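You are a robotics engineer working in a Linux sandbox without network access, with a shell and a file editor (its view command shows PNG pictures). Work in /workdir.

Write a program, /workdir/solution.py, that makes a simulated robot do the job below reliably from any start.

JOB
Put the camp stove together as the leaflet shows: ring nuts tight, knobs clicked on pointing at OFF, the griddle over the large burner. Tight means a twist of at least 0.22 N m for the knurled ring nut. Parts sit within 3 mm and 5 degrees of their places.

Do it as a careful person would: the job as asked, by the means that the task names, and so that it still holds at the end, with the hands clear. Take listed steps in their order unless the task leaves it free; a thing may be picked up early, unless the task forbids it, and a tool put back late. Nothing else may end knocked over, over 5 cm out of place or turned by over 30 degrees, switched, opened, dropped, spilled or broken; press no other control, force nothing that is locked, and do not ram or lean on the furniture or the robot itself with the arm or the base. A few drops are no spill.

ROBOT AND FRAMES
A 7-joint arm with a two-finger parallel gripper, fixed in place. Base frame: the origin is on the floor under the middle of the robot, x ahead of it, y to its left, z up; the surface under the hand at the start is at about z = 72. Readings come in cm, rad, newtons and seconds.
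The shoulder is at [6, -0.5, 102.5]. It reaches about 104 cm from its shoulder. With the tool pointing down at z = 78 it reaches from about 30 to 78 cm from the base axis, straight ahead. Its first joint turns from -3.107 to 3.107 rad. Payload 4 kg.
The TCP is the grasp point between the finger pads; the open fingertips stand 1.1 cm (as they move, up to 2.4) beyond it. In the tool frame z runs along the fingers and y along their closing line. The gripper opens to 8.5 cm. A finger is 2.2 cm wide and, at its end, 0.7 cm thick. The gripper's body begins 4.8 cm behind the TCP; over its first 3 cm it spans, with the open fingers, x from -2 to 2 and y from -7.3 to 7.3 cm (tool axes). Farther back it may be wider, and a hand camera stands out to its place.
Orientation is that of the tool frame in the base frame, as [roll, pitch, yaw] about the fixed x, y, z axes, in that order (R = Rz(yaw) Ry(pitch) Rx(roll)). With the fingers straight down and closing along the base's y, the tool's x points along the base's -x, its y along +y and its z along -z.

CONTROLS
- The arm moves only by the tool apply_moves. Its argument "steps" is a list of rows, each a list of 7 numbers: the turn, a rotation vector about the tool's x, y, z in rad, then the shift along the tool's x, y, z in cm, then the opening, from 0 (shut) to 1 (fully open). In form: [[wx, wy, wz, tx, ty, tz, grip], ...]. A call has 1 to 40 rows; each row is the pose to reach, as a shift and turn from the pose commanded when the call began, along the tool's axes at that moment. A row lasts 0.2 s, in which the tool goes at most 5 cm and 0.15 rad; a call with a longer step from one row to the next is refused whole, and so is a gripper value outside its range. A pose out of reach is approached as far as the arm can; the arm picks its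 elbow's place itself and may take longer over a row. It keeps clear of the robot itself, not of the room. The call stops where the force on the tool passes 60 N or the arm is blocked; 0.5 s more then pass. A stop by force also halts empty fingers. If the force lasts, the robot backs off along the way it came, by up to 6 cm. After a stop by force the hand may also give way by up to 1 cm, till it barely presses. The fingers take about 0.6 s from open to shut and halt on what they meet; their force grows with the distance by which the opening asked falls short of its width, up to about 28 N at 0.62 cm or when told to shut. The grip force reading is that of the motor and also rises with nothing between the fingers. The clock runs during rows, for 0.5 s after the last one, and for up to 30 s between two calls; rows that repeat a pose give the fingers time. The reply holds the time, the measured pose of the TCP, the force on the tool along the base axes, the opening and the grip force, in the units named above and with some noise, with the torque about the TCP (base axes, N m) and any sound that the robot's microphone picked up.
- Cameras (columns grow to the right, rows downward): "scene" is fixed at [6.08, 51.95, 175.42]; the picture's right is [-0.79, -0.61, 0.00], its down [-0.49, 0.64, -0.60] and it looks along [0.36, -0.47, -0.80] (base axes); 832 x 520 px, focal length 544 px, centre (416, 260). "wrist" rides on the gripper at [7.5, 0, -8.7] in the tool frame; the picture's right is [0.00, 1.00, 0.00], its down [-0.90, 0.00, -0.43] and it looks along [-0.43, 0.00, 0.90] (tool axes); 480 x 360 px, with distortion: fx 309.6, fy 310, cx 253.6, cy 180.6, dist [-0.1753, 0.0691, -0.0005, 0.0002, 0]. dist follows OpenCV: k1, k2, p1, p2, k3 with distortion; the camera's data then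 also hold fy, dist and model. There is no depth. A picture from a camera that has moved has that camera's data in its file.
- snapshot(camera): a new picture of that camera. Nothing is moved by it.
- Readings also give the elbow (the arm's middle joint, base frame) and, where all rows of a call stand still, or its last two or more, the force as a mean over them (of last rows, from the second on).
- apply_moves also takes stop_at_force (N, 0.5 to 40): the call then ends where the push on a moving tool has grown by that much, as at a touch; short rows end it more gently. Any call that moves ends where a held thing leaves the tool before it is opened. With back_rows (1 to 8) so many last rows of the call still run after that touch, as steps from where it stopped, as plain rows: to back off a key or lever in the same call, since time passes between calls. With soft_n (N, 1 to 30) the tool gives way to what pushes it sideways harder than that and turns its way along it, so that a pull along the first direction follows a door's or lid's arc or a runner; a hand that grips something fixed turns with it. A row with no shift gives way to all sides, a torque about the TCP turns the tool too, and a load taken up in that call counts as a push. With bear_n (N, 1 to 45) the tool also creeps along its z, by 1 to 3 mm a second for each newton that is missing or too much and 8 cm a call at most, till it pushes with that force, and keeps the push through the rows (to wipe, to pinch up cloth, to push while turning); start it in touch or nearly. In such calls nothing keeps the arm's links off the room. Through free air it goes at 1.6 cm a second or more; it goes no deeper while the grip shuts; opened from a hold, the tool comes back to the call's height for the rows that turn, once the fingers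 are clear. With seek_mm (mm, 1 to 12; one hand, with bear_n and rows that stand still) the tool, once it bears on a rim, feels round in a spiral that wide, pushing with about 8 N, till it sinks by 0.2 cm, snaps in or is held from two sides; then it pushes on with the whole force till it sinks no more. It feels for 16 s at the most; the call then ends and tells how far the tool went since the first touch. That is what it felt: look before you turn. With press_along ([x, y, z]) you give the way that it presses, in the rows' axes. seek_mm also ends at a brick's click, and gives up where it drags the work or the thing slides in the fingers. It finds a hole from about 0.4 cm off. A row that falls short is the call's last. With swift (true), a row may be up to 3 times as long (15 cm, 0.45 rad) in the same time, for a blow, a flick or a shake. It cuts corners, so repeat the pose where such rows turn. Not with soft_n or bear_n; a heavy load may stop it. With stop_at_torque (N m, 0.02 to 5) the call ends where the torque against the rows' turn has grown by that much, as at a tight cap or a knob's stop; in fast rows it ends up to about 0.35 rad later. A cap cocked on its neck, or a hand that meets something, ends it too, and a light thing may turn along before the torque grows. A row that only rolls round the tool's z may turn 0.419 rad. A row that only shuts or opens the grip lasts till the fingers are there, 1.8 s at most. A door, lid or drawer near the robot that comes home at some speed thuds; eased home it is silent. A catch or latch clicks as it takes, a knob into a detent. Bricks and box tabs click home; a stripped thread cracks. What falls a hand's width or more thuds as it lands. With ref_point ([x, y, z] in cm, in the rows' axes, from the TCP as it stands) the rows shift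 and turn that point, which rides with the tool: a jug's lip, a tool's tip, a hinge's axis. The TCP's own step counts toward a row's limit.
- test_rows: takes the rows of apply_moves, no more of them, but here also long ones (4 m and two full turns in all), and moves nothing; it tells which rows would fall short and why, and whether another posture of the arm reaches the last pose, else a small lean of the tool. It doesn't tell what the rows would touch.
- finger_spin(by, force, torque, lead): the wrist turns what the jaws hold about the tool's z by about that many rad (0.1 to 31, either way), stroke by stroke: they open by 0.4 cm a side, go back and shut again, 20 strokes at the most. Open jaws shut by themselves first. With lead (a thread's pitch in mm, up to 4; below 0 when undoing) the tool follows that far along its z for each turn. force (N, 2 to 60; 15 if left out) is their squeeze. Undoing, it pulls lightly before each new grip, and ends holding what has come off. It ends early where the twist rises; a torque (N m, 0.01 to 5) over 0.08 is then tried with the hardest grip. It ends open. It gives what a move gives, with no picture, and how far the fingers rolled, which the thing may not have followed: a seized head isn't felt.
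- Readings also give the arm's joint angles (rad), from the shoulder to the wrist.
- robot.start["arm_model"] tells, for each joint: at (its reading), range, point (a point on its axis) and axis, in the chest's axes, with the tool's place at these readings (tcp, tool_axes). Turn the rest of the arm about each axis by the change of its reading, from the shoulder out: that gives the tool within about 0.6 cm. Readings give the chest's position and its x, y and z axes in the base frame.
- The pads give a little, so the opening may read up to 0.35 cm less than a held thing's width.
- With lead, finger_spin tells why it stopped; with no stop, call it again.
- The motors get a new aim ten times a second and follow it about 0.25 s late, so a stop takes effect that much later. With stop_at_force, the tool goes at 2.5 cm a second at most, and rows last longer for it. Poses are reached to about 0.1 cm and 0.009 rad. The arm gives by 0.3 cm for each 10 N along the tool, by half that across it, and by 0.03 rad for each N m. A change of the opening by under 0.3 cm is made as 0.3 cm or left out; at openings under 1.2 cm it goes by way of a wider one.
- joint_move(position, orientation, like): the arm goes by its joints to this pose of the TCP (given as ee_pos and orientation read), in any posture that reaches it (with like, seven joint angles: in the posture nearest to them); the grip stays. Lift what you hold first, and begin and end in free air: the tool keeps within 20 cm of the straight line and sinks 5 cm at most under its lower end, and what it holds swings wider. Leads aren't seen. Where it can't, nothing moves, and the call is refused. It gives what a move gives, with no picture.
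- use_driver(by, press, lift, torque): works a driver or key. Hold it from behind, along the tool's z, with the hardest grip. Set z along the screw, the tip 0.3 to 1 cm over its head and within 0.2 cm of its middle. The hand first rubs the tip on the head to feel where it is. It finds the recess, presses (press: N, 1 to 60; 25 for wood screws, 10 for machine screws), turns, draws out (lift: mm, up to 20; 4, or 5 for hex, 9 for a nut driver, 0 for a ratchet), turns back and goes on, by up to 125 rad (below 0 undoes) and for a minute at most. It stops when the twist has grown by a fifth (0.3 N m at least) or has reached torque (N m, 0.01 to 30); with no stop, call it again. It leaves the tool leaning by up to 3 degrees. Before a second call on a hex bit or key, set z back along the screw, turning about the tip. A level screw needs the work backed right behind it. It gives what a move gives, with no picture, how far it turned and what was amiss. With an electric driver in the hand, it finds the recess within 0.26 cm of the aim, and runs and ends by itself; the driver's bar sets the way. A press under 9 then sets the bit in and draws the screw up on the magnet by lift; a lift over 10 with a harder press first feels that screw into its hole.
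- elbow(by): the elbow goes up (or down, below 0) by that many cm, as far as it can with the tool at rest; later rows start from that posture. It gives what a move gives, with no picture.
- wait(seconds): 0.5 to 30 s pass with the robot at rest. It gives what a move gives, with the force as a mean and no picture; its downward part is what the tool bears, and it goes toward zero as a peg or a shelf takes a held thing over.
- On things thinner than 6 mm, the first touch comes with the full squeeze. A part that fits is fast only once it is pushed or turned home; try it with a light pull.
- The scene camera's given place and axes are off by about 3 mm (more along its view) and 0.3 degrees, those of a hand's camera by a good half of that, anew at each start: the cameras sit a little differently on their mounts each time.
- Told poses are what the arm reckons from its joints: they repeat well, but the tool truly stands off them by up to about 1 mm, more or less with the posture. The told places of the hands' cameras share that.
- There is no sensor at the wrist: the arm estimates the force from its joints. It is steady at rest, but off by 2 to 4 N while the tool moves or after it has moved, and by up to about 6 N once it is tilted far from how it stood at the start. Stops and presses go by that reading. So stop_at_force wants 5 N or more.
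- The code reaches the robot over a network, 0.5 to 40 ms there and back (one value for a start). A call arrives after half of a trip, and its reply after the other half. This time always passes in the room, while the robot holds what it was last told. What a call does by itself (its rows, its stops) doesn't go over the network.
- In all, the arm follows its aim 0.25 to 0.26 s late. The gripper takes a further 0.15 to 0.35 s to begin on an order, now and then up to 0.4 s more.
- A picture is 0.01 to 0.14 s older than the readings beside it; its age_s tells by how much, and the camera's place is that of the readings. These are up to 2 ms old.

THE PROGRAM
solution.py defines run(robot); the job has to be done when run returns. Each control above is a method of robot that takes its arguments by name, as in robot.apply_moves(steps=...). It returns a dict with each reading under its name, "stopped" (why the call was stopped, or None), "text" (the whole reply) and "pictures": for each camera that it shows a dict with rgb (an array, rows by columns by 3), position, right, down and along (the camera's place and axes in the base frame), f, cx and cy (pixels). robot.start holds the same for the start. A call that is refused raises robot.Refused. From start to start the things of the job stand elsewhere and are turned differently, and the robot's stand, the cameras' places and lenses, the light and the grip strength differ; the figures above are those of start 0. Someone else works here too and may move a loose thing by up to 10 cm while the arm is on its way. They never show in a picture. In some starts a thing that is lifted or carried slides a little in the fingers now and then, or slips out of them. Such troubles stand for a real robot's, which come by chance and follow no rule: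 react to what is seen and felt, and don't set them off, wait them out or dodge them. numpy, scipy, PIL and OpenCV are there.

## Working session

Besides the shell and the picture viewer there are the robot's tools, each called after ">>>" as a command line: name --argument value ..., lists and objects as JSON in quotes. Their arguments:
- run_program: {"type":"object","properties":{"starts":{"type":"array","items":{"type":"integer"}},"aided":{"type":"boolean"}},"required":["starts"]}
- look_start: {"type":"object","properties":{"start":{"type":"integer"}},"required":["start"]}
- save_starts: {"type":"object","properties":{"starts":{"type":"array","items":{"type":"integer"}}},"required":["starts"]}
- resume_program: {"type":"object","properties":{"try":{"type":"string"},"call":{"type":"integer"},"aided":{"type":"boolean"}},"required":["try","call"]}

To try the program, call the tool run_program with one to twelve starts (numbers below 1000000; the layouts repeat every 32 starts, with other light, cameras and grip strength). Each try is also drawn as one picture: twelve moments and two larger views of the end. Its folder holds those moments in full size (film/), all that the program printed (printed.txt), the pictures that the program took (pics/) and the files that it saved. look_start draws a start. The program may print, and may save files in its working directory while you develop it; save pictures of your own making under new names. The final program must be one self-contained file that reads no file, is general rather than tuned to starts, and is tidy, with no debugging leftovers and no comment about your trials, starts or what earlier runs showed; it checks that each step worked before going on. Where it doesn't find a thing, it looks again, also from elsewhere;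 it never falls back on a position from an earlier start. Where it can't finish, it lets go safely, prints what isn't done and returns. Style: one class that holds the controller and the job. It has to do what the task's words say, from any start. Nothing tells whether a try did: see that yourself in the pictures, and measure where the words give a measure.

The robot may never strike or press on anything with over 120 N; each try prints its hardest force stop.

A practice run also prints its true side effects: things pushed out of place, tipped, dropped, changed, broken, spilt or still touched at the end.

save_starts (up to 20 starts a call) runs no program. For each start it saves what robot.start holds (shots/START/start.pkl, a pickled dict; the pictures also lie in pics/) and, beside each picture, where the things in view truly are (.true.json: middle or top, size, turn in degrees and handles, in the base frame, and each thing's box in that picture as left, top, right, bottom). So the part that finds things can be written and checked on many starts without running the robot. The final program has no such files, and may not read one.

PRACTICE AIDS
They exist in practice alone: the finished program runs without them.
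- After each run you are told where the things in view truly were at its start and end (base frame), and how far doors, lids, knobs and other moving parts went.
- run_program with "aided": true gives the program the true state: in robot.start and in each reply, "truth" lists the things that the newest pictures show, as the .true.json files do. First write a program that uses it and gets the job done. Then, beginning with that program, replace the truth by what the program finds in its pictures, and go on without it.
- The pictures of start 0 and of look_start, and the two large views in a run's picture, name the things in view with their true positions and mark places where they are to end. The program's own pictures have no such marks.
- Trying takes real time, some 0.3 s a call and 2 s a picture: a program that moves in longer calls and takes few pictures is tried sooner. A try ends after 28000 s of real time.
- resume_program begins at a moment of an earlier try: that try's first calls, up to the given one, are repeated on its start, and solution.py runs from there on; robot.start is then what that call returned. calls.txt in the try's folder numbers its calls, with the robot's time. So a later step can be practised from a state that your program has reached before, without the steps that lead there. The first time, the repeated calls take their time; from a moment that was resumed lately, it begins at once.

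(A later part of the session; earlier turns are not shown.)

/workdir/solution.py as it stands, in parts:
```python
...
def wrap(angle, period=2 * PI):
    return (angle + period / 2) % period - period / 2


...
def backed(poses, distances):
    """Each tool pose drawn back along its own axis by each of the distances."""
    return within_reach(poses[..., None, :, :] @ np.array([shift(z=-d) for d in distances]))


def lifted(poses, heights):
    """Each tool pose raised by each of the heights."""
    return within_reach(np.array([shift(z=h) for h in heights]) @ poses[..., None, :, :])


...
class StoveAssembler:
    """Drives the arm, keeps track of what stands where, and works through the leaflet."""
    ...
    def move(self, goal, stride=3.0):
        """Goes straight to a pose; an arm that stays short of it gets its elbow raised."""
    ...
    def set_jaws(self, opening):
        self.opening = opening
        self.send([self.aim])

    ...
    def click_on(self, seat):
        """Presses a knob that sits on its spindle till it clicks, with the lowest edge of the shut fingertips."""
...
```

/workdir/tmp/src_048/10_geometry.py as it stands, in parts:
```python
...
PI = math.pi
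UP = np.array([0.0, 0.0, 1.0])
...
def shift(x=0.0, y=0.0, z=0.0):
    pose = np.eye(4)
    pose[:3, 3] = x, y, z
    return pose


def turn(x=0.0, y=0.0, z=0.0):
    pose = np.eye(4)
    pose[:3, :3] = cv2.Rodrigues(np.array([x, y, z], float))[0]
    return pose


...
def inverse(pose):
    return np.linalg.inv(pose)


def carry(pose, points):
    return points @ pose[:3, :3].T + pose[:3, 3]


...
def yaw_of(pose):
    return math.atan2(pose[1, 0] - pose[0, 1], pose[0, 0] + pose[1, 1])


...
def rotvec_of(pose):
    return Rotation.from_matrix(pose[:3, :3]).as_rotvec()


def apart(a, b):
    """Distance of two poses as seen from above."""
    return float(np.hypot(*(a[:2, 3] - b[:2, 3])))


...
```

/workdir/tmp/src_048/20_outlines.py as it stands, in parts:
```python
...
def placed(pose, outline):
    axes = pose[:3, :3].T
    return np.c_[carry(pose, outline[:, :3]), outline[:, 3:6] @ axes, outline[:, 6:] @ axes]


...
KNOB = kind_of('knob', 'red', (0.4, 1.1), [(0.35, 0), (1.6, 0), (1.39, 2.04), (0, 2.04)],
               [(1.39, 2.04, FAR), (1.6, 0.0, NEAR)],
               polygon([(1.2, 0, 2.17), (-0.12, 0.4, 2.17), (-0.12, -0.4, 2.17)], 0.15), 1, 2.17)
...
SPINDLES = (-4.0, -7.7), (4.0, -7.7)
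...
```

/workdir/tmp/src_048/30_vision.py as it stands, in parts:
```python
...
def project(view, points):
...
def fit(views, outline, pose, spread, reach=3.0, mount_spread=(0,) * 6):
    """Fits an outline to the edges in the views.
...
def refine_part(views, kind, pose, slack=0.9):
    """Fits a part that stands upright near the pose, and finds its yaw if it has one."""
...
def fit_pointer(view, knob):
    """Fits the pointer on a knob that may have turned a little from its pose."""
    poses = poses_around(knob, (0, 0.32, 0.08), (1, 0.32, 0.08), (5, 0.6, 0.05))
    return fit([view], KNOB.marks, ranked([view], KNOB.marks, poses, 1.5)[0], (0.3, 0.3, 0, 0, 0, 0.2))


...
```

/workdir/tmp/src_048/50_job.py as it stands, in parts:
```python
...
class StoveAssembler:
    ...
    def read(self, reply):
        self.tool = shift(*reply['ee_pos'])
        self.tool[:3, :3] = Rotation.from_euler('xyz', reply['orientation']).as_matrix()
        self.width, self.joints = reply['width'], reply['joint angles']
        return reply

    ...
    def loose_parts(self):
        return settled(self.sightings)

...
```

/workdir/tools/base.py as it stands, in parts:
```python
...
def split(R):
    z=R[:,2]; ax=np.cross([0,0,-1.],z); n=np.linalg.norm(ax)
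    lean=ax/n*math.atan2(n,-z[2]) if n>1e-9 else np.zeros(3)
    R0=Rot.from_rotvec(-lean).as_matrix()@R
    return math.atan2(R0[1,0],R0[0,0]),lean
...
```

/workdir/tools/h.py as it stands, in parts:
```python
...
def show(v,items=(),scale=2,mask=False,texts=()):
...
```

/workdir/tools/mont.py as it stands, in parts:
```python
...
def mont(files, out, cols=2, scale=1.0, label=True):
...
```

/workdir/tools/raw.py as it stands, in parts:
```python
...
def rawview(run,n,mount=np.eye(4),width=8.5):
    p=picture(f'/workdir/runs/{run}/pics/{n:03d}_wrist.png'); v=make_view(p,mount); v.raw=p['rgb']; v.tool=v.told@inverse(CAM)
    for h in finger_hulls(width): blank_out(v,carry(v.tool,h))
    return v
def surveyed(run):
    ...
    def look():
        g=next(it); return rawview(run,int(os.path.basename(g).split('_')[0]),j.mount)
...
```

View /workdir/runs/048_start213/film.png

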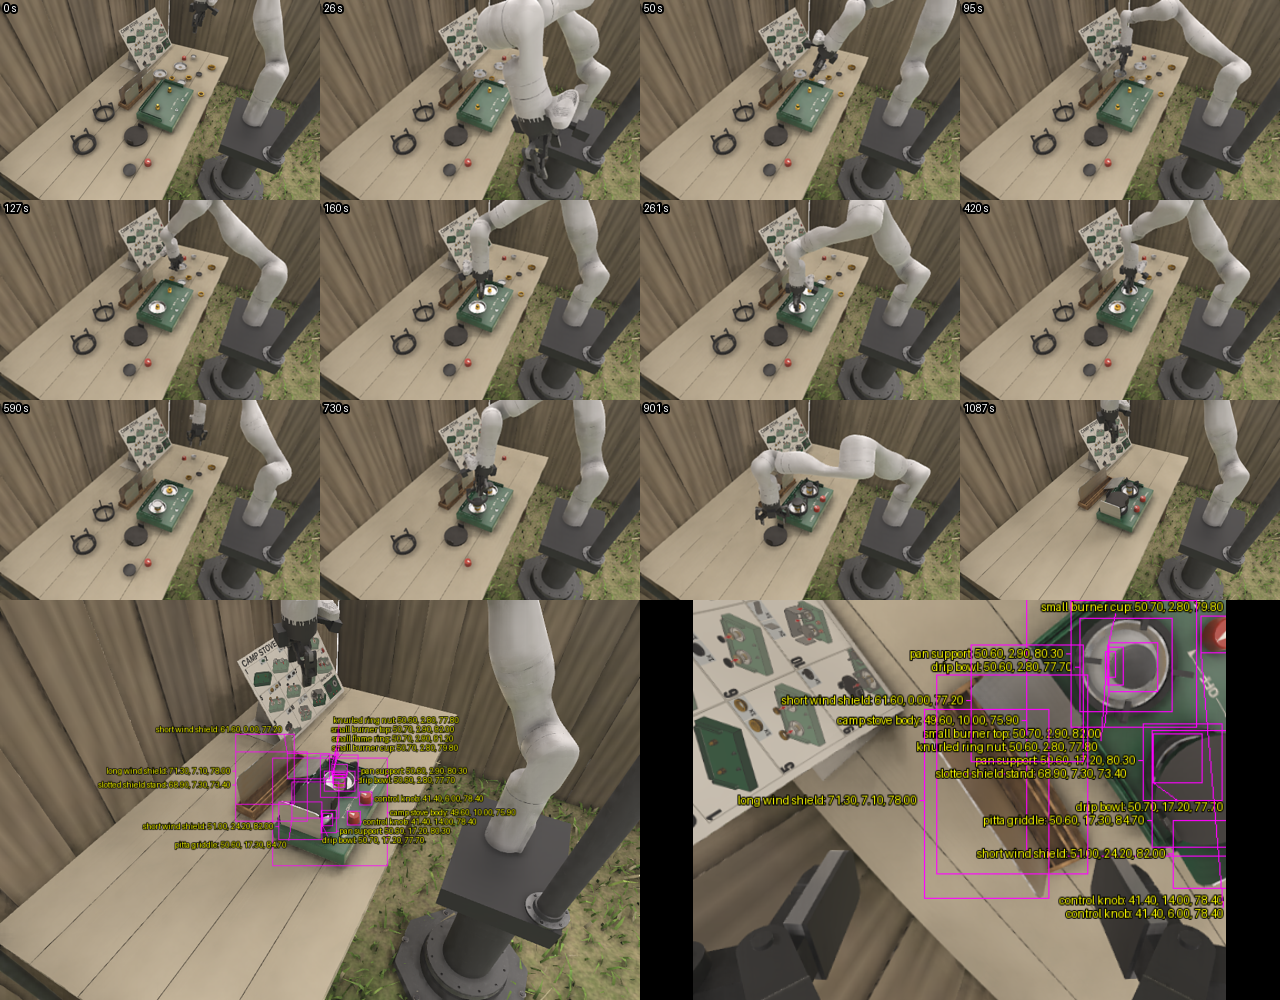

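```bash
cd /workdir; tail -62 runs/048_start213/calls.txt | awk '{printf "%s %s %s | ", $1,$2,substr($4,1,5)}'; echo; ls runs/048_start213/pics/*.png | sed 's/.*\///' | sort -n | tail -26 | tr '\n' ' '; cat tools/m.py
```

```text
392 981.4 apply | 393 983.5 apply | 394 984.8 apply | 395 987.0 apply | 396 992.4 apply | 397 992.4 snaps | 398 993.7 apply | 399 993.7 snaps | 400 994.5 apply | 401 997.6 apply | 402 998.7 apply | 403 1000.4 apply | 404 1003.0 apply | 405 1003.0 snaps | 406 1005.7 apply | 407 1005.7 snaps | 408 1008.2 apply | 409 1008.2 snaps | 410 1016.1 apply | 411 1016.1 snaps | 412 1018.2 apply | 413 1018.2 snaps | 414 1020.3 apply | 415 1020.3 snaps | 416 1021.1 apply | 417 1023.2 apply | 418 1024.3 apply | 419 1026.4 apply | 420 1028.3 apply | 421 1029.8 apply | 422 1031.0 apply | 423 1031.0 snaps | 424 1033.0 apply | 425 1033.0 snaps | 426 1040.6 apply | 427 1040.6 snaps | 428 1042.9 apply | 429 1042.9 snaps | 430 1050.7 apply | 431 1052.1 elbow | 432 1052.1 snaps | 433 1054.2 apply | 434 1054.2 snaps | 435 1056.3 apply | 436 1056.3 snaps | 437 1057.1 apply | 438 1059.2 apply | 439 1060.3 apply | 440 1061.8 apply | 441 1063.4 apply | 442 1063.4 snaps | 443 1065.4 apply | 444 1065.4 snaps | 445 1073.0 apply | 446 1073.0 snaps | 447 1075.3 apply | 448 1075.3 snaps | 449 1083.2 apply | 450 1083.2 snaps | 451 1084.0 apply | 452 1085.5 apply | 453 1087.2 apply | 
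420_wrist.png 422_wrist.png 424_wrist.png 426_wrist.png 428_wrist.png 430_wrist.png 436_wrist.png 438_wrist.png 445_wrist.png 447_wrist.png 449_wrist.png 451_wrist.png 453_wrist.png 455_wrist.png 463_wrist.png 465_wrist.png 467_wrist.png 469_wrist.png 472_wrist.png 475_wrist.png 477_wrist.png 483_wrist.png 485_wrist.png 487_wrist.png 489_wrist.png 491_wrist.png # m.py RUN cols scale n,n,n : montage of raw pictures
import sys,cv2,numpy as np,glob
run,cols,sc=sys.argv[1],int(sys.argv[2]),float(sys.argv[3])
fs=sorted(glob.glob(f'/workdir/runs/{run}/pics/*_wrist.png'),key=lambda f:int(f.split('/')[-1].split('_')[0]))
num=[int(f.split('/')[-1].split('_')[0]) for f in fs]
ims=[]
for a in sys.argv[4].split(','):
    lo,hi=(a.split('-')*2)[:2] if '-' in a else (a,a)
    for n,f in zip(num,fs):
        if int(lo)<=n<=int(hi):
            im=cv2.resize(cv2.imread(f),None,fx=sc,fy=sc,interpolation=cv2.INTER_AREA); cv2.putText(im,str(n),(4,16),0,.55,(0,255,255),2); ims.append(im)
while len(ims)%cols: ims.append(ims[0]*0)
cv2.imwrite('/workdir/tmp/a.png',np.vstack([np.hstack(ims[i:i+cols]) for i in range(0,len(ims),cols)]))
```

```bash
cd /workdir && python3 tools/m.py 048_start213 4 0.85 445-477
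```

```text
(no output)
```

View /workdir/tmp/a.png

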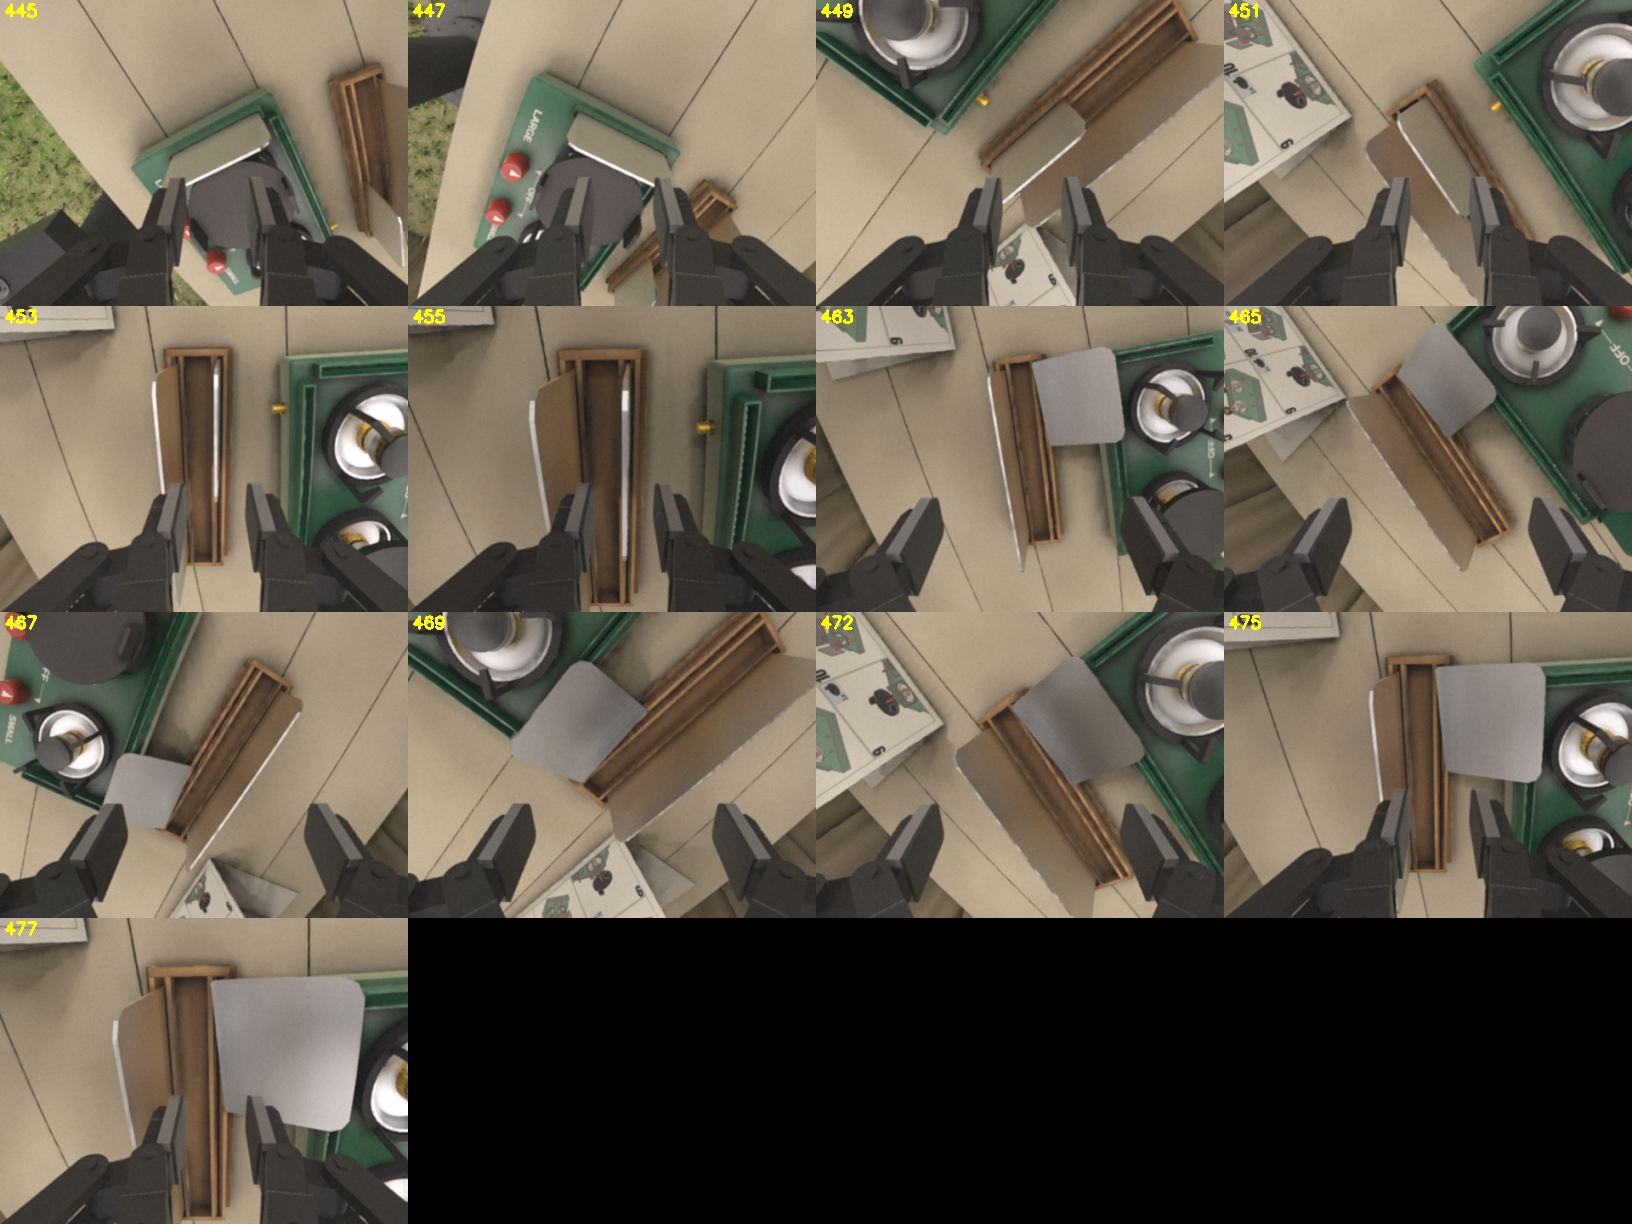

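```bash
cd /workdir && ls runs/048_start206 runs/048_start206/film; grep -h "knob error" runs/04[23]_start*/log.txt | awk '{print $(NF-1)}' | sort -n | tr '\n' ' '; echo; grep -h "  seat.*TRUE" runs/03[3-9]_start*/log.txt runs/04*_start*/log.txt | wc -l; awk '$1>300 && $1<440 {printf "%s %s %s|", $1,$2,substr($4,1,1)}' runs/048_start206/calls.txt; ls runs/048_start206/pics/*.png | sed 's/.*\///; s/_wrist.png//' | sort -n | awk '$1>320 && $1<460' | tr '\n' ' '
```

```text
runs/048_start206:
calls.txt
film
film.png
pics
printed.txt
solution.py

runs/048_start206/film:
00_0s.png
01_28s.png
02_54s.png
03_79s.png
04_125s.png
05_157s.png
06_285s.png
07_445s.png
08_613s.png
09_764s.png
10_946s.png
11_1151s.png
-0.9 -0.4 -0.4 -0.3 -0.3 -0.2 -0.2 -0.2 -0.2 -0.2 -0.2 -0.2 -0.1 -0.1 -0.1 -0.1 -0.1 -0.1 -0.1 -0.0 -0.0 -0.0 0.0 0.0 0.1 0.1 0.1 0.1 0.1 0.1 0.1 0.1 0.2 0.2 0.2 0.2 0.2 0.2 0.3 0.3 0.3 0.3 0.4 0.4 0.4 0.4 0.5 0.7 
96
301 835.6 s|302 837.9 a|303 837.9 s|304 846.5 a|305 846.5 s|306 852.2 a|307 854.7 e|308 854.7 s|309 862.9 a|310 865.5 e|311 865.5 s|312 869.2 a|313 869.2 s|314 876.2 a|315 876.3 s|316 878.5 a|317 878.5 s|318 879.3 a|319 881.4 a|320 883.2 a|321 883.2 s|322 884.8 a|323 889.1 a|324 889.2 s|325 890.9 a|326 890.9 s|327 891.8 a|328 894.6 a|329 895.3 a|330 895.3 s|331 896.6 a|332 898.3 a|333 899.6 a|334 900.8 a|335 904.2 a|336 905.9 a|337 905.9 s|338 913.2 a|339 915.5 e|340 916.2 a|341 916.9 a|342 917.0 s|343 918.9 a|344 918.9 s|345 919.7 a|346 921.8 a|347 923.6 a|348 923.6 s|349 925.1 a|350 933.7 a|351 934.8 e|352 934.8 s|353 936.5 a|354 936.5 s|355 937.4 a|356 939.0 a|357 939.9 a|358 940.6 a|359 940.6 s|360 941.5 a|361 943.3 a|362 944.2 a|363 945.0 a|364 945.0 s|365 945.8 a|366 947.4 a|367 948.3 a|368 949.0 a|369 949.0 s|370 949.9 a|371 952.6 a|372 953.3 a|373 953.3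 s|374 954.6 a|375 956.3 a|376 957.6 a|377 958.7 a|378 961.9 a|379 963.6 a|380 963.6 s|381 968.4 a|382 968.4 s|383 970.5 a|384 970.5 s|385 971.4 a|386 973.5 a|387 974.6 a|388 976.3 a|389 976.3 s|390 982.1 a|391 982.1 s|392 984.1 a|393 984.1 s|394 985.3 a|395 988.3 a|396 989.4 a|397 991.1 a|398 991.1 s|399 996.8 a|400 996.8 s|401 1004.0 a|402 1005.6 e|403 1005.6 s|404 1007.5 a|405 1007.5 s|406 1010.0 a|407 1010.0 s|408 1017.9 a|409 1019.9 e|410 1020.0 s|411 1021.9 a|412 1021.9 s|413 1023.9 a|414 1024.0 s|415 1024.7 a|416 1026.8 a|417 1028.1 a|418 1030.2 a|419 1034.1 a|420 1034.1 s|421 1035.4 a|422 1035.4 s|423 1036.2 a|424 1039.9 a|425 1041.4 a|426 1043.1 a|427 1043.8 a|428 1047.3 a|429 1047.3 s|430 1049.3 a|431 1049.3 s|432 1056.4 a|433 1058.1 e|434 1058.1 s|435 1066.3 a|436 1068.0 e|437 1068.0 s|438 1070.1 a|439 1070.1 s|322 324 328 332 334 337 339 341 345 348 350 352 354 358 361 363 367 375 380 382 386 390 392 397 402 408 412 419 421 423 428 430 432 437 440 443 445 447 450 452 454 
```

```bash
cd /workdir && python3 tools/m.py 048_start206 4 0.85 367-412; grep -h "  seat.*TRUE" runs/03[3-9]_start*/log.txt runs/04*_start*/log.txt | tail -5 | cut -c1-200
```

```text
[ 383  964.2]   seat True m0.74 s0.76 [-0.03  0.21  0.02] [ 1.5 -0.   0. ] TRUE d[ 0.26 -0.17 -0.  ] tilt 0 yaw 0.0/0
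[ 409 1008.8]   seat True m0.82 s0.75 [-0.    0.14 -0.  ] [0.7 0.  0. ] TRUE d[ 0.13 -0.37 -0.  ] tilt 3 yaw 0.0/0
[ 436 1066.8]   seat True m0.65 s0.74 [ 0.01 -0.12  0.02] [-0.5 -0.  -0.1] TRUE d[ 0.1 -0.1 -0. ] tilt 0 yaw -90.0/-90
[  64  145.2]   seat True m0.98 s1.00 [0.05 0.02 0.  ] [0. 0. 0.] TRUE d[0.15 0.05 0.01] tilt 0 yaw -47.0/43
[ 341  884.1]   seat True m0.78 s0.94 [ 0.05  0.04 -0.01] [ 0.  -0.2  0. ] TRUE d[ 0.07  0.01 -0.  ] tilt 0 yaw -90.0/0
```

View /workdir/tmp/a.png

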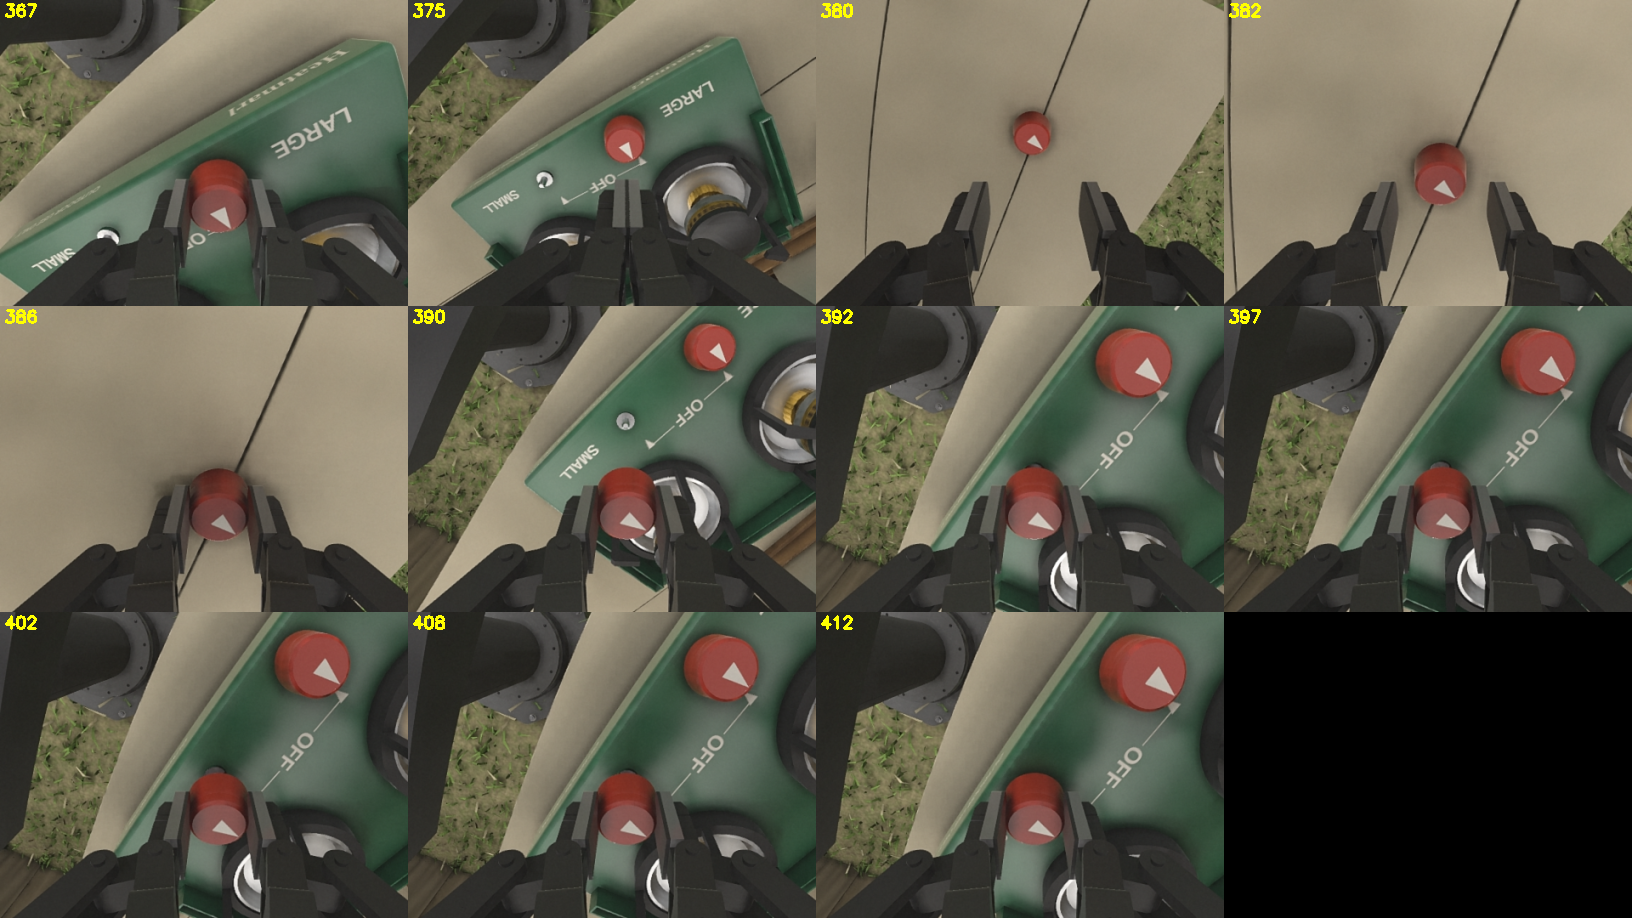

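```bash
cd /workdir && cat > tools/c10.py <<'EOF'
exec(open('/workdir/tools/raw.py').read())
run='048_start206'; j=surveyed(run); print('stove',j.stove[:3,3],math.degrees(yaw_of(j.stove)))
seat=j.stove@shift(*SPINDLES[1],0.3)@turn(z=PI/2); seat0=j.stove@shift(*SPINDLES[0],0.3)@turn(z=PI/2)
v=rawview(run,382,j.mount,4.6)
kn=min([p for p in j.loose_parts() if p.kind is KNOB],key=lambda p:apart(p.pose,v.tool))
f=refine_part([v],KNOB,kn.pose); print('table',f.pose[:3,3],math.degrees(yaw_of(f.pose)),f.match)
v=rawview(run,386,j.mount,2.92); held=inverse(v.tool)@f.pose; print('held',held[:3,3],np.degrees(rotvec_of(held@turn(x=PI))))
ims=[]
for n in (386,390,392,397,402,408,412,419):
    v=rawview(run,n,j.mount,2.92 if n<419 else 0)
    g=v.tool@held if n<419 else seat
    p=fit_pointer(v,g); r=fit([v],KNOB.rounds,g,(0.3,0.3,0,0,0,0))
    q=fit_pointer(v,seat0)
    d=inverse(seat)@p.pose
    print(n,'m%.2f'%p.match,'off',(inverse(g)@p.pose)[:3,3],'yaw vs grip %.1f'%math.degrees(yaw_of(inverse(g)@p.pose)),'vs seat %.1f'%math.degrees(yaw_of(d)),d[:3,3],'rounds m%.2f'%r.match,(inverse(g)@r.pose)[:2,3],'| other m%.2f %.1f'%(q.match,math.degrees(yaw_of(inverse(seat0)@q.pose))),(inverse(seat0)@q.pose)[:2,3])
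    im=show(v,[placed(p.pose,KNOB.outline)],5); u=(project(v,carry(g,1.5*UP))*5).astype(int); ims.append(im[u[1]-200:u[1]+200,u[0]-200:u[0]+200])
mont(ims,'/workdir/tmp/a.png',4,1)
EOF
python3 tools/c10.py
```

```text
stove [39.7 11.9 77. ] -97.22663208604763
table [ 39.54 -40.95  72.  ] 155.16613743230775 0.6652284826807691
held [-0.11 -0.07  3.18] [ -0.05   0.05 134.96]
386 m0.98 off [0.05 0.04 0.  ] yaw vs grip -0.5 vs seat 161.9 [ 14.13 -48.48  -5.3 ] rounds m0.70 [0.06 0.05] | other m0.00 -34.4 [-0.32 -0.32]
390 m0.99 off [-0.02  0.11  0.  ] yaw vs grip 9.2 vs seat 9.7 [ 1.03 -1.03  7.83] rounds m0.67 [0.03 0.12] | other m0.98 -0.1 [-0.02 -0.03]
392 m0.99 off [-0.02  0.11  0.  ] yaw vs grip 9.3 vs seat -0.0 [ 0.01 -0.07  1.86] rounds m0.62 [-0.01  0.1 ] | other m0.97 -0.0 [-0.05  0.02]
397 m0.99 off [ 0.01  0.09 -0.  ] yaw vs grip 10.2 vs seat 0.9 [ 0.13 -0.11  2.01] rounds m0.72 [-0.01  0.11] | other m0.98 -0.3 [-0.07  0.01]
402 m0.98 off [0.03 0.08 0.  ] yaw vs grip 10.8 vs seat 0.7 [ 0.27 -0.14  1.98] rounds m0.72 [-0.03  0.12] | other m0.98 -0.1 [-0.05  0.03]
408 m0.98 off [ 0.04  0.07 -0.  ] yaw vs grip 10.9 vs seat -0.2 [-0.04 -0.08  2.04] rounds m0.66 [-0.04  0.11] | other m0.97 -0.2 [-0.04  0.01]
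412 m0.97 off [0.04 0.07 0.  ] yaw vs grip 11.0 vs seat -0.1 [-0.06 -0.02  0.3 ] rounds m0.78 [-0.04  0.13] | other m0.98 -0.0 [-0.06  0.03]
419 m0.97 off [-0.05 -0.02  0.  ] yaw vs grip -4.1 vs seat -4.1 [-0.05 -0.02  0.  ] rounds m0.92 [-0.05 -0.01] | other m0.98 -0.4 [-0.05 -0.01]
```

View /workdir/tmp/a.png

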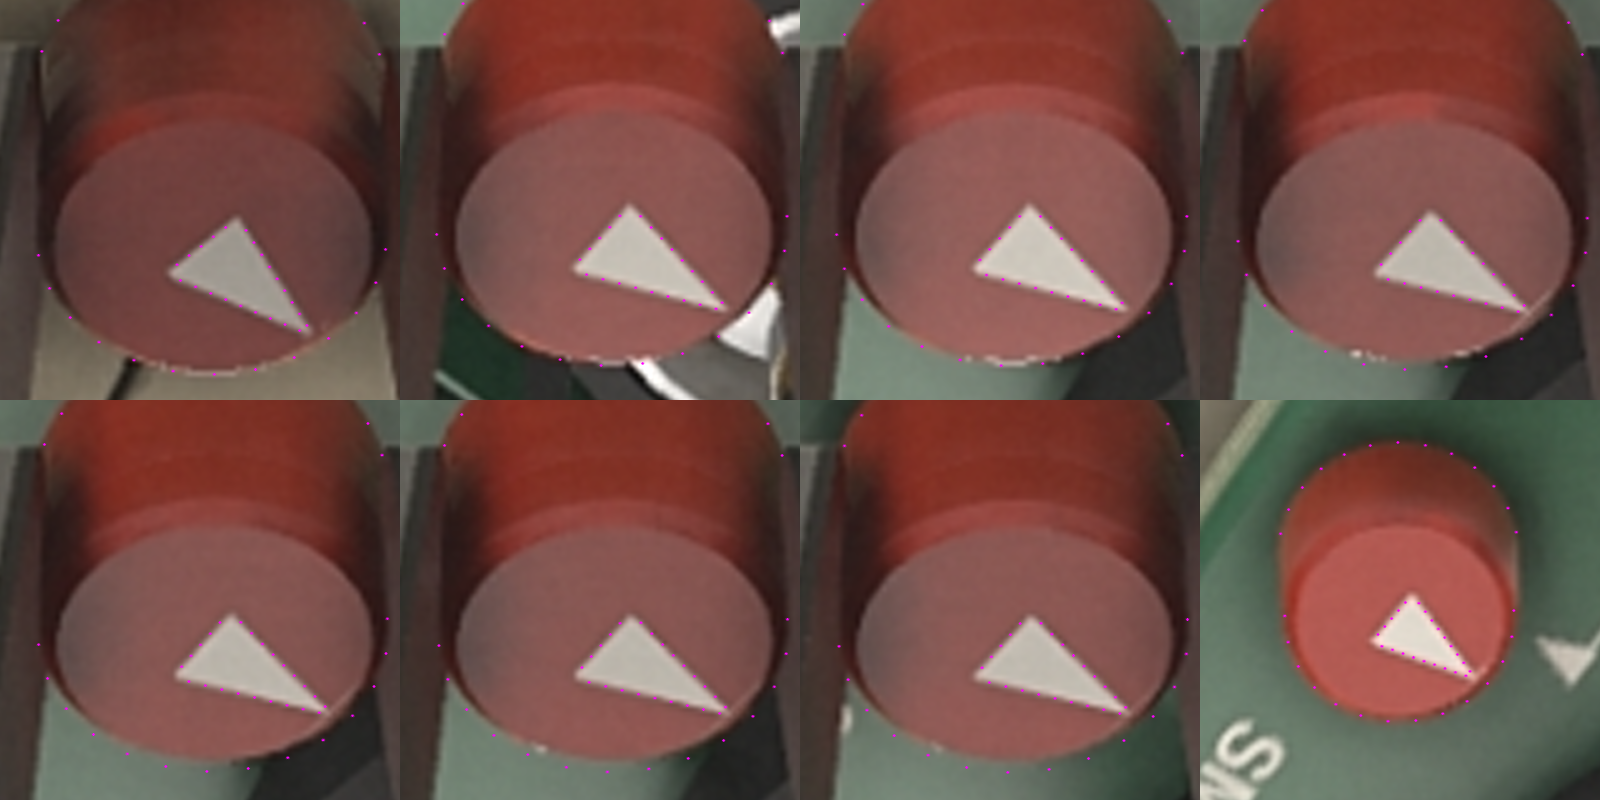

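```bash
cd /workdir && python3 - <<'EOF'
import glob,re
out=[]
for f in sorted(glob.glob('runs/03[3-9]_start*/log.txt')+glob.glob('runs/04*_start*/log.txt')):
    kind=None; prev=[]
    for l in open(f):
        if ' STEP ' in l: kind=l.split(' STEP ')[1].strip(); prev=[]
        if 'press' in l: prev.append(re.search(r'gap (\S+)',l)[1])
        if 'SLID' in l: prev.append('slid')
        if '  seat ' in l and 'knob' in kind:
            m=re.findall(r'\[([^\]]*)\]',l); y=float(m[2].split()[2]); out.append((abs(y),y,f.split('/')[1],kind,prev[:]))
out.sort(reverse=True); print(len(out)); [print(o[1:]) for o in out[:12]]
EOF
head -30 tools/x_knob4.py; head -20 tools/x_knob3.py
```

```text
_all = leaflet_steps()
leaflet_steps = lambda: [_all[12], _all[13]]
_wg = wall_grasps
_G.done = set()
def wall_grasps(kind, tilt):
    g = _wg(kind, tilt)
    if len(_G.job.fitted) == 0 and tilt < 0.2:
        g = [x for x in g if PI - tilt_of(x.pose) > 0.5]
    return g
_pk2 = StoveAssembler.point_knob
def _pk3(self, seat):
    if len(self.fitted) == 1 and 1 not in _G.done:
        _G.done.add(1); seat = seat @ turn(z=0.15)
    return _pk2(self, seat)
StoveAssembler.point_knob = _pk3

_all = leaflet_steps()
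leaflet_steps = lambda: [_all[12], _all[13]]
def _pointer(self, seat, tag):
    f = fit_pointer(self.look(), seat)
    _log('  pointer', tag, 'm%.2f s%.2f' % (f.match, f.seen), _d(seat, f.pose))
def _snap(self, seat):
    self.press_down(shift(z=(seat - self.aim @ self.held.pose)[2, 3]) @ self.aim, 20.0, -0.15)
    error = self.knob_error(seat)
    if abs(error) > 0.02:
        self.move(self.aim @ self.held.pose @ turn(z=error) @ inverse(self.held.pose))
        self.knob_error(seat)
    keep = self.held
    self.let_go()
    _pointer(self, seat, 'let go')
    self.move(lifted(self.aim, [3.0])[0], 1.0)
    _pointer(self, seat, 'lifted')
    self.set_jaws(0.0)
    tip = np.array([1.1 * np.clip(-self.aim[2, 0] / 0.1, -1, 1), 0.0, fingertip(0.0)])
    goal = shift(*(carry(seat, KNOB.height * UP) - carry(self.aim, tip))) @ self.aimTraceback (most recent call last):
  File "<stdin>", line 7, in <module>
TypeError: 'NoneType' object is not subscriptable
```

```bash
cd /workdir && python3 - <<'EOF'
import glob,re
out=[]
for f in sorted(glob.glob('runs/03[3-9]_start*/log.txt')+glob.glob('runs/04*_start*/log.txt')):
    kind=None; prev=[]
    for l in open(f):
        if ' STEP ' in l: kind=l.split(' STEP ')[1].strip(); prev=[]
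        if '  press ' in l: prev.append(re.search(r'gap (\S+)',l)[1])
        if 'SLID' in l: prev.append('slid')
        if '  seat ' in l and 'knob' in kind:
            m=re.findall(r'\[([^\]]*)\]',l); y=float(m[2].split()[2]); out.append((abs(y),y,f.split('/')[1],kind,prev[:]))
out.sort(reverse=True); print(len(out)); [print(o[1:]) for o in out[:12]]
EOF
for r in 038_start167 039_start* 040_start* 041_start*; do for d in runs/$r; do echo $d; grep -A40 "STEP 1 knob" $d/log.txt | grep -v "plan\|confirm\|hold\|follow" | cut -c1-170 | head -16; done; done 2>/dev/null | head -70
```

```text
58
(2.6, '043_start192', '13 knob', ['0.13', '0.13', '0.01'])
(2.4, '043_start191', '13 knob', ['slid', '0.11', '0.11', '-0.01'])
(2.3, '043_start189', '12 knob', ['slid', '0.13', '0.13', '0.04'])
(1.7, '043_start191', '12 knob', ['0.70', '0.21', '-0.00'])
(1.6, '043_start182', '12 knob', ['0.18', '0.18', '0.02'])
(1.5, '042_start169', '13 knob', ['slid', '0.01', '0.09', '0.03'])
(-1.1, '042_start170', '13 knob', ['0.07', '0.18', '0.01'])
(1.0, '041_start165', '0 knob', ['slid', '0.13', '0.13', '0.02'])
(0.8, '043_start186', '12 knob', ['0.07', '0.14', '0.02'])
(-0.8, '042_start177', '13 knob', ['0.05', '0.14', '0.06'])
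(-0.8, '042_start171', '12 knob', ['slid', '0.20', '0.20', '-0.02'])
(-0.8, '041_start158', '0 knob', ['slid', '0.10', '0.10', '0.01'])
runs/038_start167
[  78  158.4] STEP 1 knob
[  89  178.7] OUT OF REACH put_on [20.56, 36.99, 88.32] [1.604, 0.45, 0.564, 1.93, -0.314, 0.85, -1.698]
[  89  178.7]   elbow [1.712, 0.48, 0.724, 1.936, -0.41, 0.878, -1.599] [1.604, 0.45, 0.564, 1.93, -0.314, 0.85, -1.698] [ 0.    0.06 -0.02]
[  94  184.1]   press 6.0 gap 0.17 xy [ 0.02 -0.05] stopped [0.4, -2.3, 2.0]
[  96  186.8] HEARD snap put_on/snap_on/press_down
[  96  186.8]   press 28.0 gap -0.40 xy [-0.06  0.06] no stop [-2.6, -6.8, 24.2]
[  99  189.8] OUT OF REACH put_on [21.62, 35.93, 79.85] [1.365, 0.586, 0.267, 2.025, -0.239, 0.564, -1.742]
[  99  189.8]   elbow [1.496, 0.607, 0.454, 2.032, -0.426, 0.597, -1.559] [1.365, 0.586, 0.267, 2.025, -0.239, 0.564, -1.742] [0. 0. 0.]
[ 101  191.6] MISHAP in put_on : the arm fell short of a pose | ['m0.93 s0.86 [ 9.22 40.83 75.78] [ 0.3 -0.9 44.2]', 'm0.98 s1.00 [ 0.02 -0.   -0.  ] [-0. -0.  0.]']
[ 101  191.6]    last None F [-2.0, 0.9, -9.6] T [0.48, -0.13, 0.01] w 3.07 miss [ 0.   -0.01  0.31] [-0.1  0.1 -0.1] q [1.363, 0.585, 0.267, 2.023, -0.239, 0.569, -1.738
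[ 102  193.1] SLIP knob tool [21.7, 35.89, 83.38] since grip 25.2 moved [ 29.22 -25.23   8.38]
[ 102  193.1] STOP apply_moves stopped in row 6: the held thing left the tool; the commanded pose is now the measured one w 1.92 F [-0.1, -1.0, 2.2]
[ 102  193.1] MISHAP in recover : a move was stopped: stopped in row 6: the held thing left the tool; the commanded pose is now the measured one | []
[ 102  193.1]    last stopped in row 6: the held thing left the tool; the commanded pose is now the measured one F [-0.1, -1.0, 2.2] T [0.14, -0.14, -0.03] w 1.92 miss [ 
[ 109  211.5] OUT OF REACH find/find_stray/look_at [21.9, 30.23, 92.27] [0.211, 0.354, -0.654, 2.058, -0.255, 0.833, 2.658]
[ 109  211.5]   elbow [-0.058, 0.504, -1.079, 2.051, 0.058, 0.805, 2.328] [0.211, 0.354, -0.654, 2.058, -0.255, 0.833, 2.658] [ 0.01 -0.03 -0.01]
runs/039_start165
[  72  135.6] STEP 1 knob
[  87  156.9]   press 6.0 gap 0.17 xy [ 0.   -0.04] stopped [0.5, 0.6, 0.4]
[  88  157.7]   press 20.0 gap 0.17 xy [0.01 0.  ] no stop [0.5, 0.7, 0.2]
[  89  157.7]   knob error -0.5 m0.91
[  91  161.7] HEARD snap put_on/snap_on/press_down
[  91  161.7]   press 28.0 gap -0.05 xy [ 0.   -0.05] stopped [1.2, -2.7, 0.4]
[  92  161.7]   knob error 9.4 m0.89
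[  94  166.0] HEARD pop put_on/snap_on
[  95  166.8] OUT OF REACH put_on/snap_on [28.43, 37.06, 81.59] [1.141, 0.602, 0.175, 1.876, -0.162, 0.677, 0.506]
[  95  166.8]   elbow [1.141, 0.602, 0.175, 1.876, -0.162, 0.677, 0.506] [1.141, 0.602, 0.175, 1.876, -0.162, 0.677, 0.506] [ 0.   -0.01 -0.02]
[  97  169.9]   press 20.0 gap 0.17 xy [-0.01  0.02] no stop [-0.5, 0.7, -0.3]
[  98  169.9]   knob error 9.4 m0.87
[ 100  174.2] HEARD snap put_on/snap_on/press_down
[ 100  174.2]   press 32.0 gap -0.03 xy [-0.04  0.  ] stopped [-0.7, 1.0, 0.7]
[ 101  174.2]   knob error -0.1 m0.90
[ 104  179.7] END fitted 2 cpu 30
runs/039_start167
[ 113  249.4] STEP 1 knob
[ 124  269.1] OUT OF REACH put_on [20.56, 37.03, 88.45] [1.934, 0.613, 1.108, 1.941, -0.66, 1.007, -1.326]
[ 124  269.1]   elbow [1.934, 0.613, 1.108, 1.943, -0.661, 1.007, -1.326] [1.934, 0.613, 1.108, 1.941, -0.66, 1.007, -1.326] [0.   0.04 0.02]
[ 129  274.5]   press 6.0 gap 0.23 xy [ 0.01 -0.02] stopped [-0.8, -4.0, 2.2]
[ 130  275.2]   press 20.0 gap 0.22 xy [0. 0.] no stop [-0.9, -4.3, 4.0]
[ 131  275.2]   knob error -0.3 m0.99
[ 133  279.2] HEARD snap put_on/snap_on/press_down
[ 133  279.2]   press 28.0 gap -0.50 xy [-0.05  0.04] no stop [-2.1, -6.3, 24.7]
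[ 134  279.2]   knob error 8.6 m0.99
[ 137  284.2] OUT OF REACH put_on/snap_on [21.62, 35.94, 79.87] [1.464, 0.602, 0.417, 2.026, -0.396, 0.599, -1.751]
[ 137  284.2]   elbow [1.812, 0.764, 0.963, 2.04, -0.862, 0.819, -1.3] [1.464, 0.602, 0.417, 2.026, -0.396, 0.599, -1.751] [0. 0. 0.]
[ 140  288.3]   press 20.0 gap 0.61 xy [ 0.02 -0.03] no stop [-1.4, -2.2, 2.4]
[ 141  288.3]   knob error 9.2 m0.99
[ 143  293.0]   press 32.0 gap -0.63 xy [-0.03  0.02] no stop [-3.6, -5.0, 25.2]
[ 144  293.0]   knob error 8.8 m0.99
[ 147  297.1] OUT OF REACH put_on/snap_on [21.58, 35.94, 79.63] [1.421, 0.595, 0.354, 2.04, -0.36, 0.56, -1.62]
runs/039_start2004
[  74  129.6] STEP 1 knob
[  89  151.7]   press 6.0 gap 0.12 xy [-0.02  0.02] stopped [-1.2, -0.3, 0.9]
[  90  152.4]   press 20.0 gap 0.13 xy [0. 0.] no stop [-0.9, 0.0, 0.6]
[  91  152.4]   knob error 0.0 m0.89
[  93  156.4] HEARD snap put_on/snap_on/press_down
[  93  156.4]   press 28.0 gap -0.01 xy [-0.03 -0.04] stopped [0.6, 0.9, 1.0]
[  94  156.4]   knob error 8.7 m0.92
[  97  160.9]   press 20.0 gap 0.13 xy [0.02 0.01] no stop [-2.1, -1.9, -13.1]
[  98  160.9]   knob error 9.3 m0.94
[  99  162.3] HEARD pop put_on/snap_on
[ 101  166.2] HEARD snap put_on/snap_on/press_down
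[ 101  166.2]   press 32.0 gap -0.05 xy [0.07 0.01] stopped [0.6, -0.3, 1.3]
[ 102  166.2]   knob error -0.8 m0.89
[ 105  171.7] END fitted 2 cpu 29
runs/040_start158
[  82  138.2] STEP 1 knob
[  97  159.9]   press 6.0 gap 0.11 xy [0.01 0.03] stopped [0.5, 0.8, 2.7]
[  98  160.7]   press 20.0 gap 0.11 xy [0. 0.] no stop [0.4, 0.8, 2.5]
```

```bash
cd /workdir && python3 - <<'EOF'
exec(open('/workdir/tools/raw.py').read())
j=surveyed('048_start206')
s=open('/workdir/tmp/final_048.py').read()+f'''

def run(robot):
    j = StoveAssembler(robot)
    j.mount, j.stove = np.array({j.mount.tolist()}), np.array({j.stove.tolist()})
    seat = j.stove @ shift(*SPINDLES[1], 0.3) @ turn(z=PI / 2)
    def tell(tag):
        f = fit_pointer(j.look(), seat); d = inverse(seat) @ f.pose
        print(tag, round(f.match, 2), round(math.degrees(yaw_of(d)), 1), d[:2, 3].round(2), j.tool[:3, 3], j.width)
    print(robot.start['ft_force'], robot.start['torque'])
    tell('held')
    j.set_jaws(4.6); tell('open')
    j.move(lifted(j.aim, [3.0])[0], 1.0); tell('lifted')
    j.move(lifted(j.aim, [-3.0])[0], 1.0)
    f = fit_pointer(j.look(), seat); error = wrap(yaw_of(seat) - yaw_of(f.pose))
    j.set_jaws(2.12); tell('regripped')
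    j.move(f.pose @ turn(z=error) @ inverse(f.pose) @ j.aim); tell('turned')
    j.set_jaws(4.6); tell('open')
    j.click_on(seat)
    j.move(backed(j.aim, [6.0])[0], 2.0); tell('clicked')
'''
open('/workdir/solution.py','w').write(s)
EOF
```

```text
(no output)
```

>>> resume_program --try "048_start206" --call 373

```text
start 206: the program ran to its end; ended at 971 s after 19 calls; force stops 0; side effects: none; picture: runs/049_start206/film.png
truly, at the start (base frame, cm): camp stove body middle [40.1, 11.9, 75.9], turned -97.0 degrees; drip bowl middle [58.5, -12.7, 72.7], turned -95.0 degrees; large burner cup middle [34.1, -12.3, 73.2], turned 122.0 degrees; large flame ring middle [38.7, -33.5, 72.7], turned 74.0 degrees; large burner top middle [63.5, 56.7, 72.6], turned 13.0 degrees; pan support middle [77.9, 40.4, 75.3], turned 61.0 degrees; drip bowl middle [58.5, -25.0, 72.7], turned -90.0 degrees; small burner cup middle [31.4, -32.7, 73.2], turned -89.0 degrees; small flame ring middle [36.4, -26.2, 72.7], turned 93.0 degrees; small burner top middle [59.7, -33.2, 72.6], turned 7.0 degrees; pan support middle [41.9, 52.5, 75.3], turned -88.0 degrees; short wind shield middle [59.6, 25.7, 78.0], turned -88.0 degrees; short wind shield middle [60.2, 10.9, 78.0], turned -88.0 degrees; long wind shield middle [64.1, 18.5, 78.0], turned -88.0 degrees; pitta griddle middle [50.3, 37.9, 73.8], turned -179.0 degrees; knurled ring nut middle [41.6, -11.2, 72.5], turned 43.0 degrees
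truly, at the end (base frame, cm): camp stove body middle [40.1, 11.9, 75.9], turned -97.0 degrees; drip bowl middle [42.0, 18.9, 77.7], turned -58.0 degrees; large burner cup middle [42.0, 18.9, 79.8], turned -158.0 degrees; large flame ring middle [42.0, 18.9, 81.2], turned 155.0 degrees; large burner top middle [42.0, 19.0, 82.0], turned -69.0 degrees; pan support middle [42.1, 19.0, 80.3], turned -7.0 degrees; drip bowl middle [40.2, 4.7, 77.7], turned -83.0 degrees; small burner cup middle [40.3, 4.6, 79.8], turned -32.0 degrees; small flame ring middle [40.3, 4.6, 81.2], turned 144.0 degrees; small burner top middle [40.3, 4.6, 82.0], turned 75.0 degrees; pan support middle [40.1, 4.7, 80.3], turned -97.0 degrees; short wind shield middle [59.6, 25.7, 78.0], turned -88.0 degrees; short wind shield middle [60.2, 10.9, 78.0], turned -88.0 degrees; long wind shield middle [64.1, 18.5, 78.0], turned -88.0 degrees; pitta griddle middle [50.3, 37.9, 73.8], turned -179.0 degrees; knurled ring nut middle [40.2, 4.6, 77.8], turned 62.0 degrees
[1.5, 2.3, 2.5] [0.0, 0.15, -0.11]
held 0.98 -0.0 [ 0.11 -0.21] [31.44  9.01 80.7 ] 2.93
open 0.97 -3.3 [ 0.01 -0.09] [31.43  9.01 80.71] 4.63
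lifted 0.97 -3.4 [-0.03 -0.08] [31.36  8.88 83.53] 4.63
regripped 0.99 -3.6 [-0.05 -0.11] [31.42  8.99 80.59] 2.95
turned 0.98 -0.4 [ 0.01 -0.12] [31.43  8.99 80.6 ] 2.95
open 0.97 -0.3 [-0.01 -0.09] [31.38  8.88 80.59] 4.63
clicked 0.95 -0.6 [-0.04 -0.03] [31.53  8.9  87.8 ] 0.0
```

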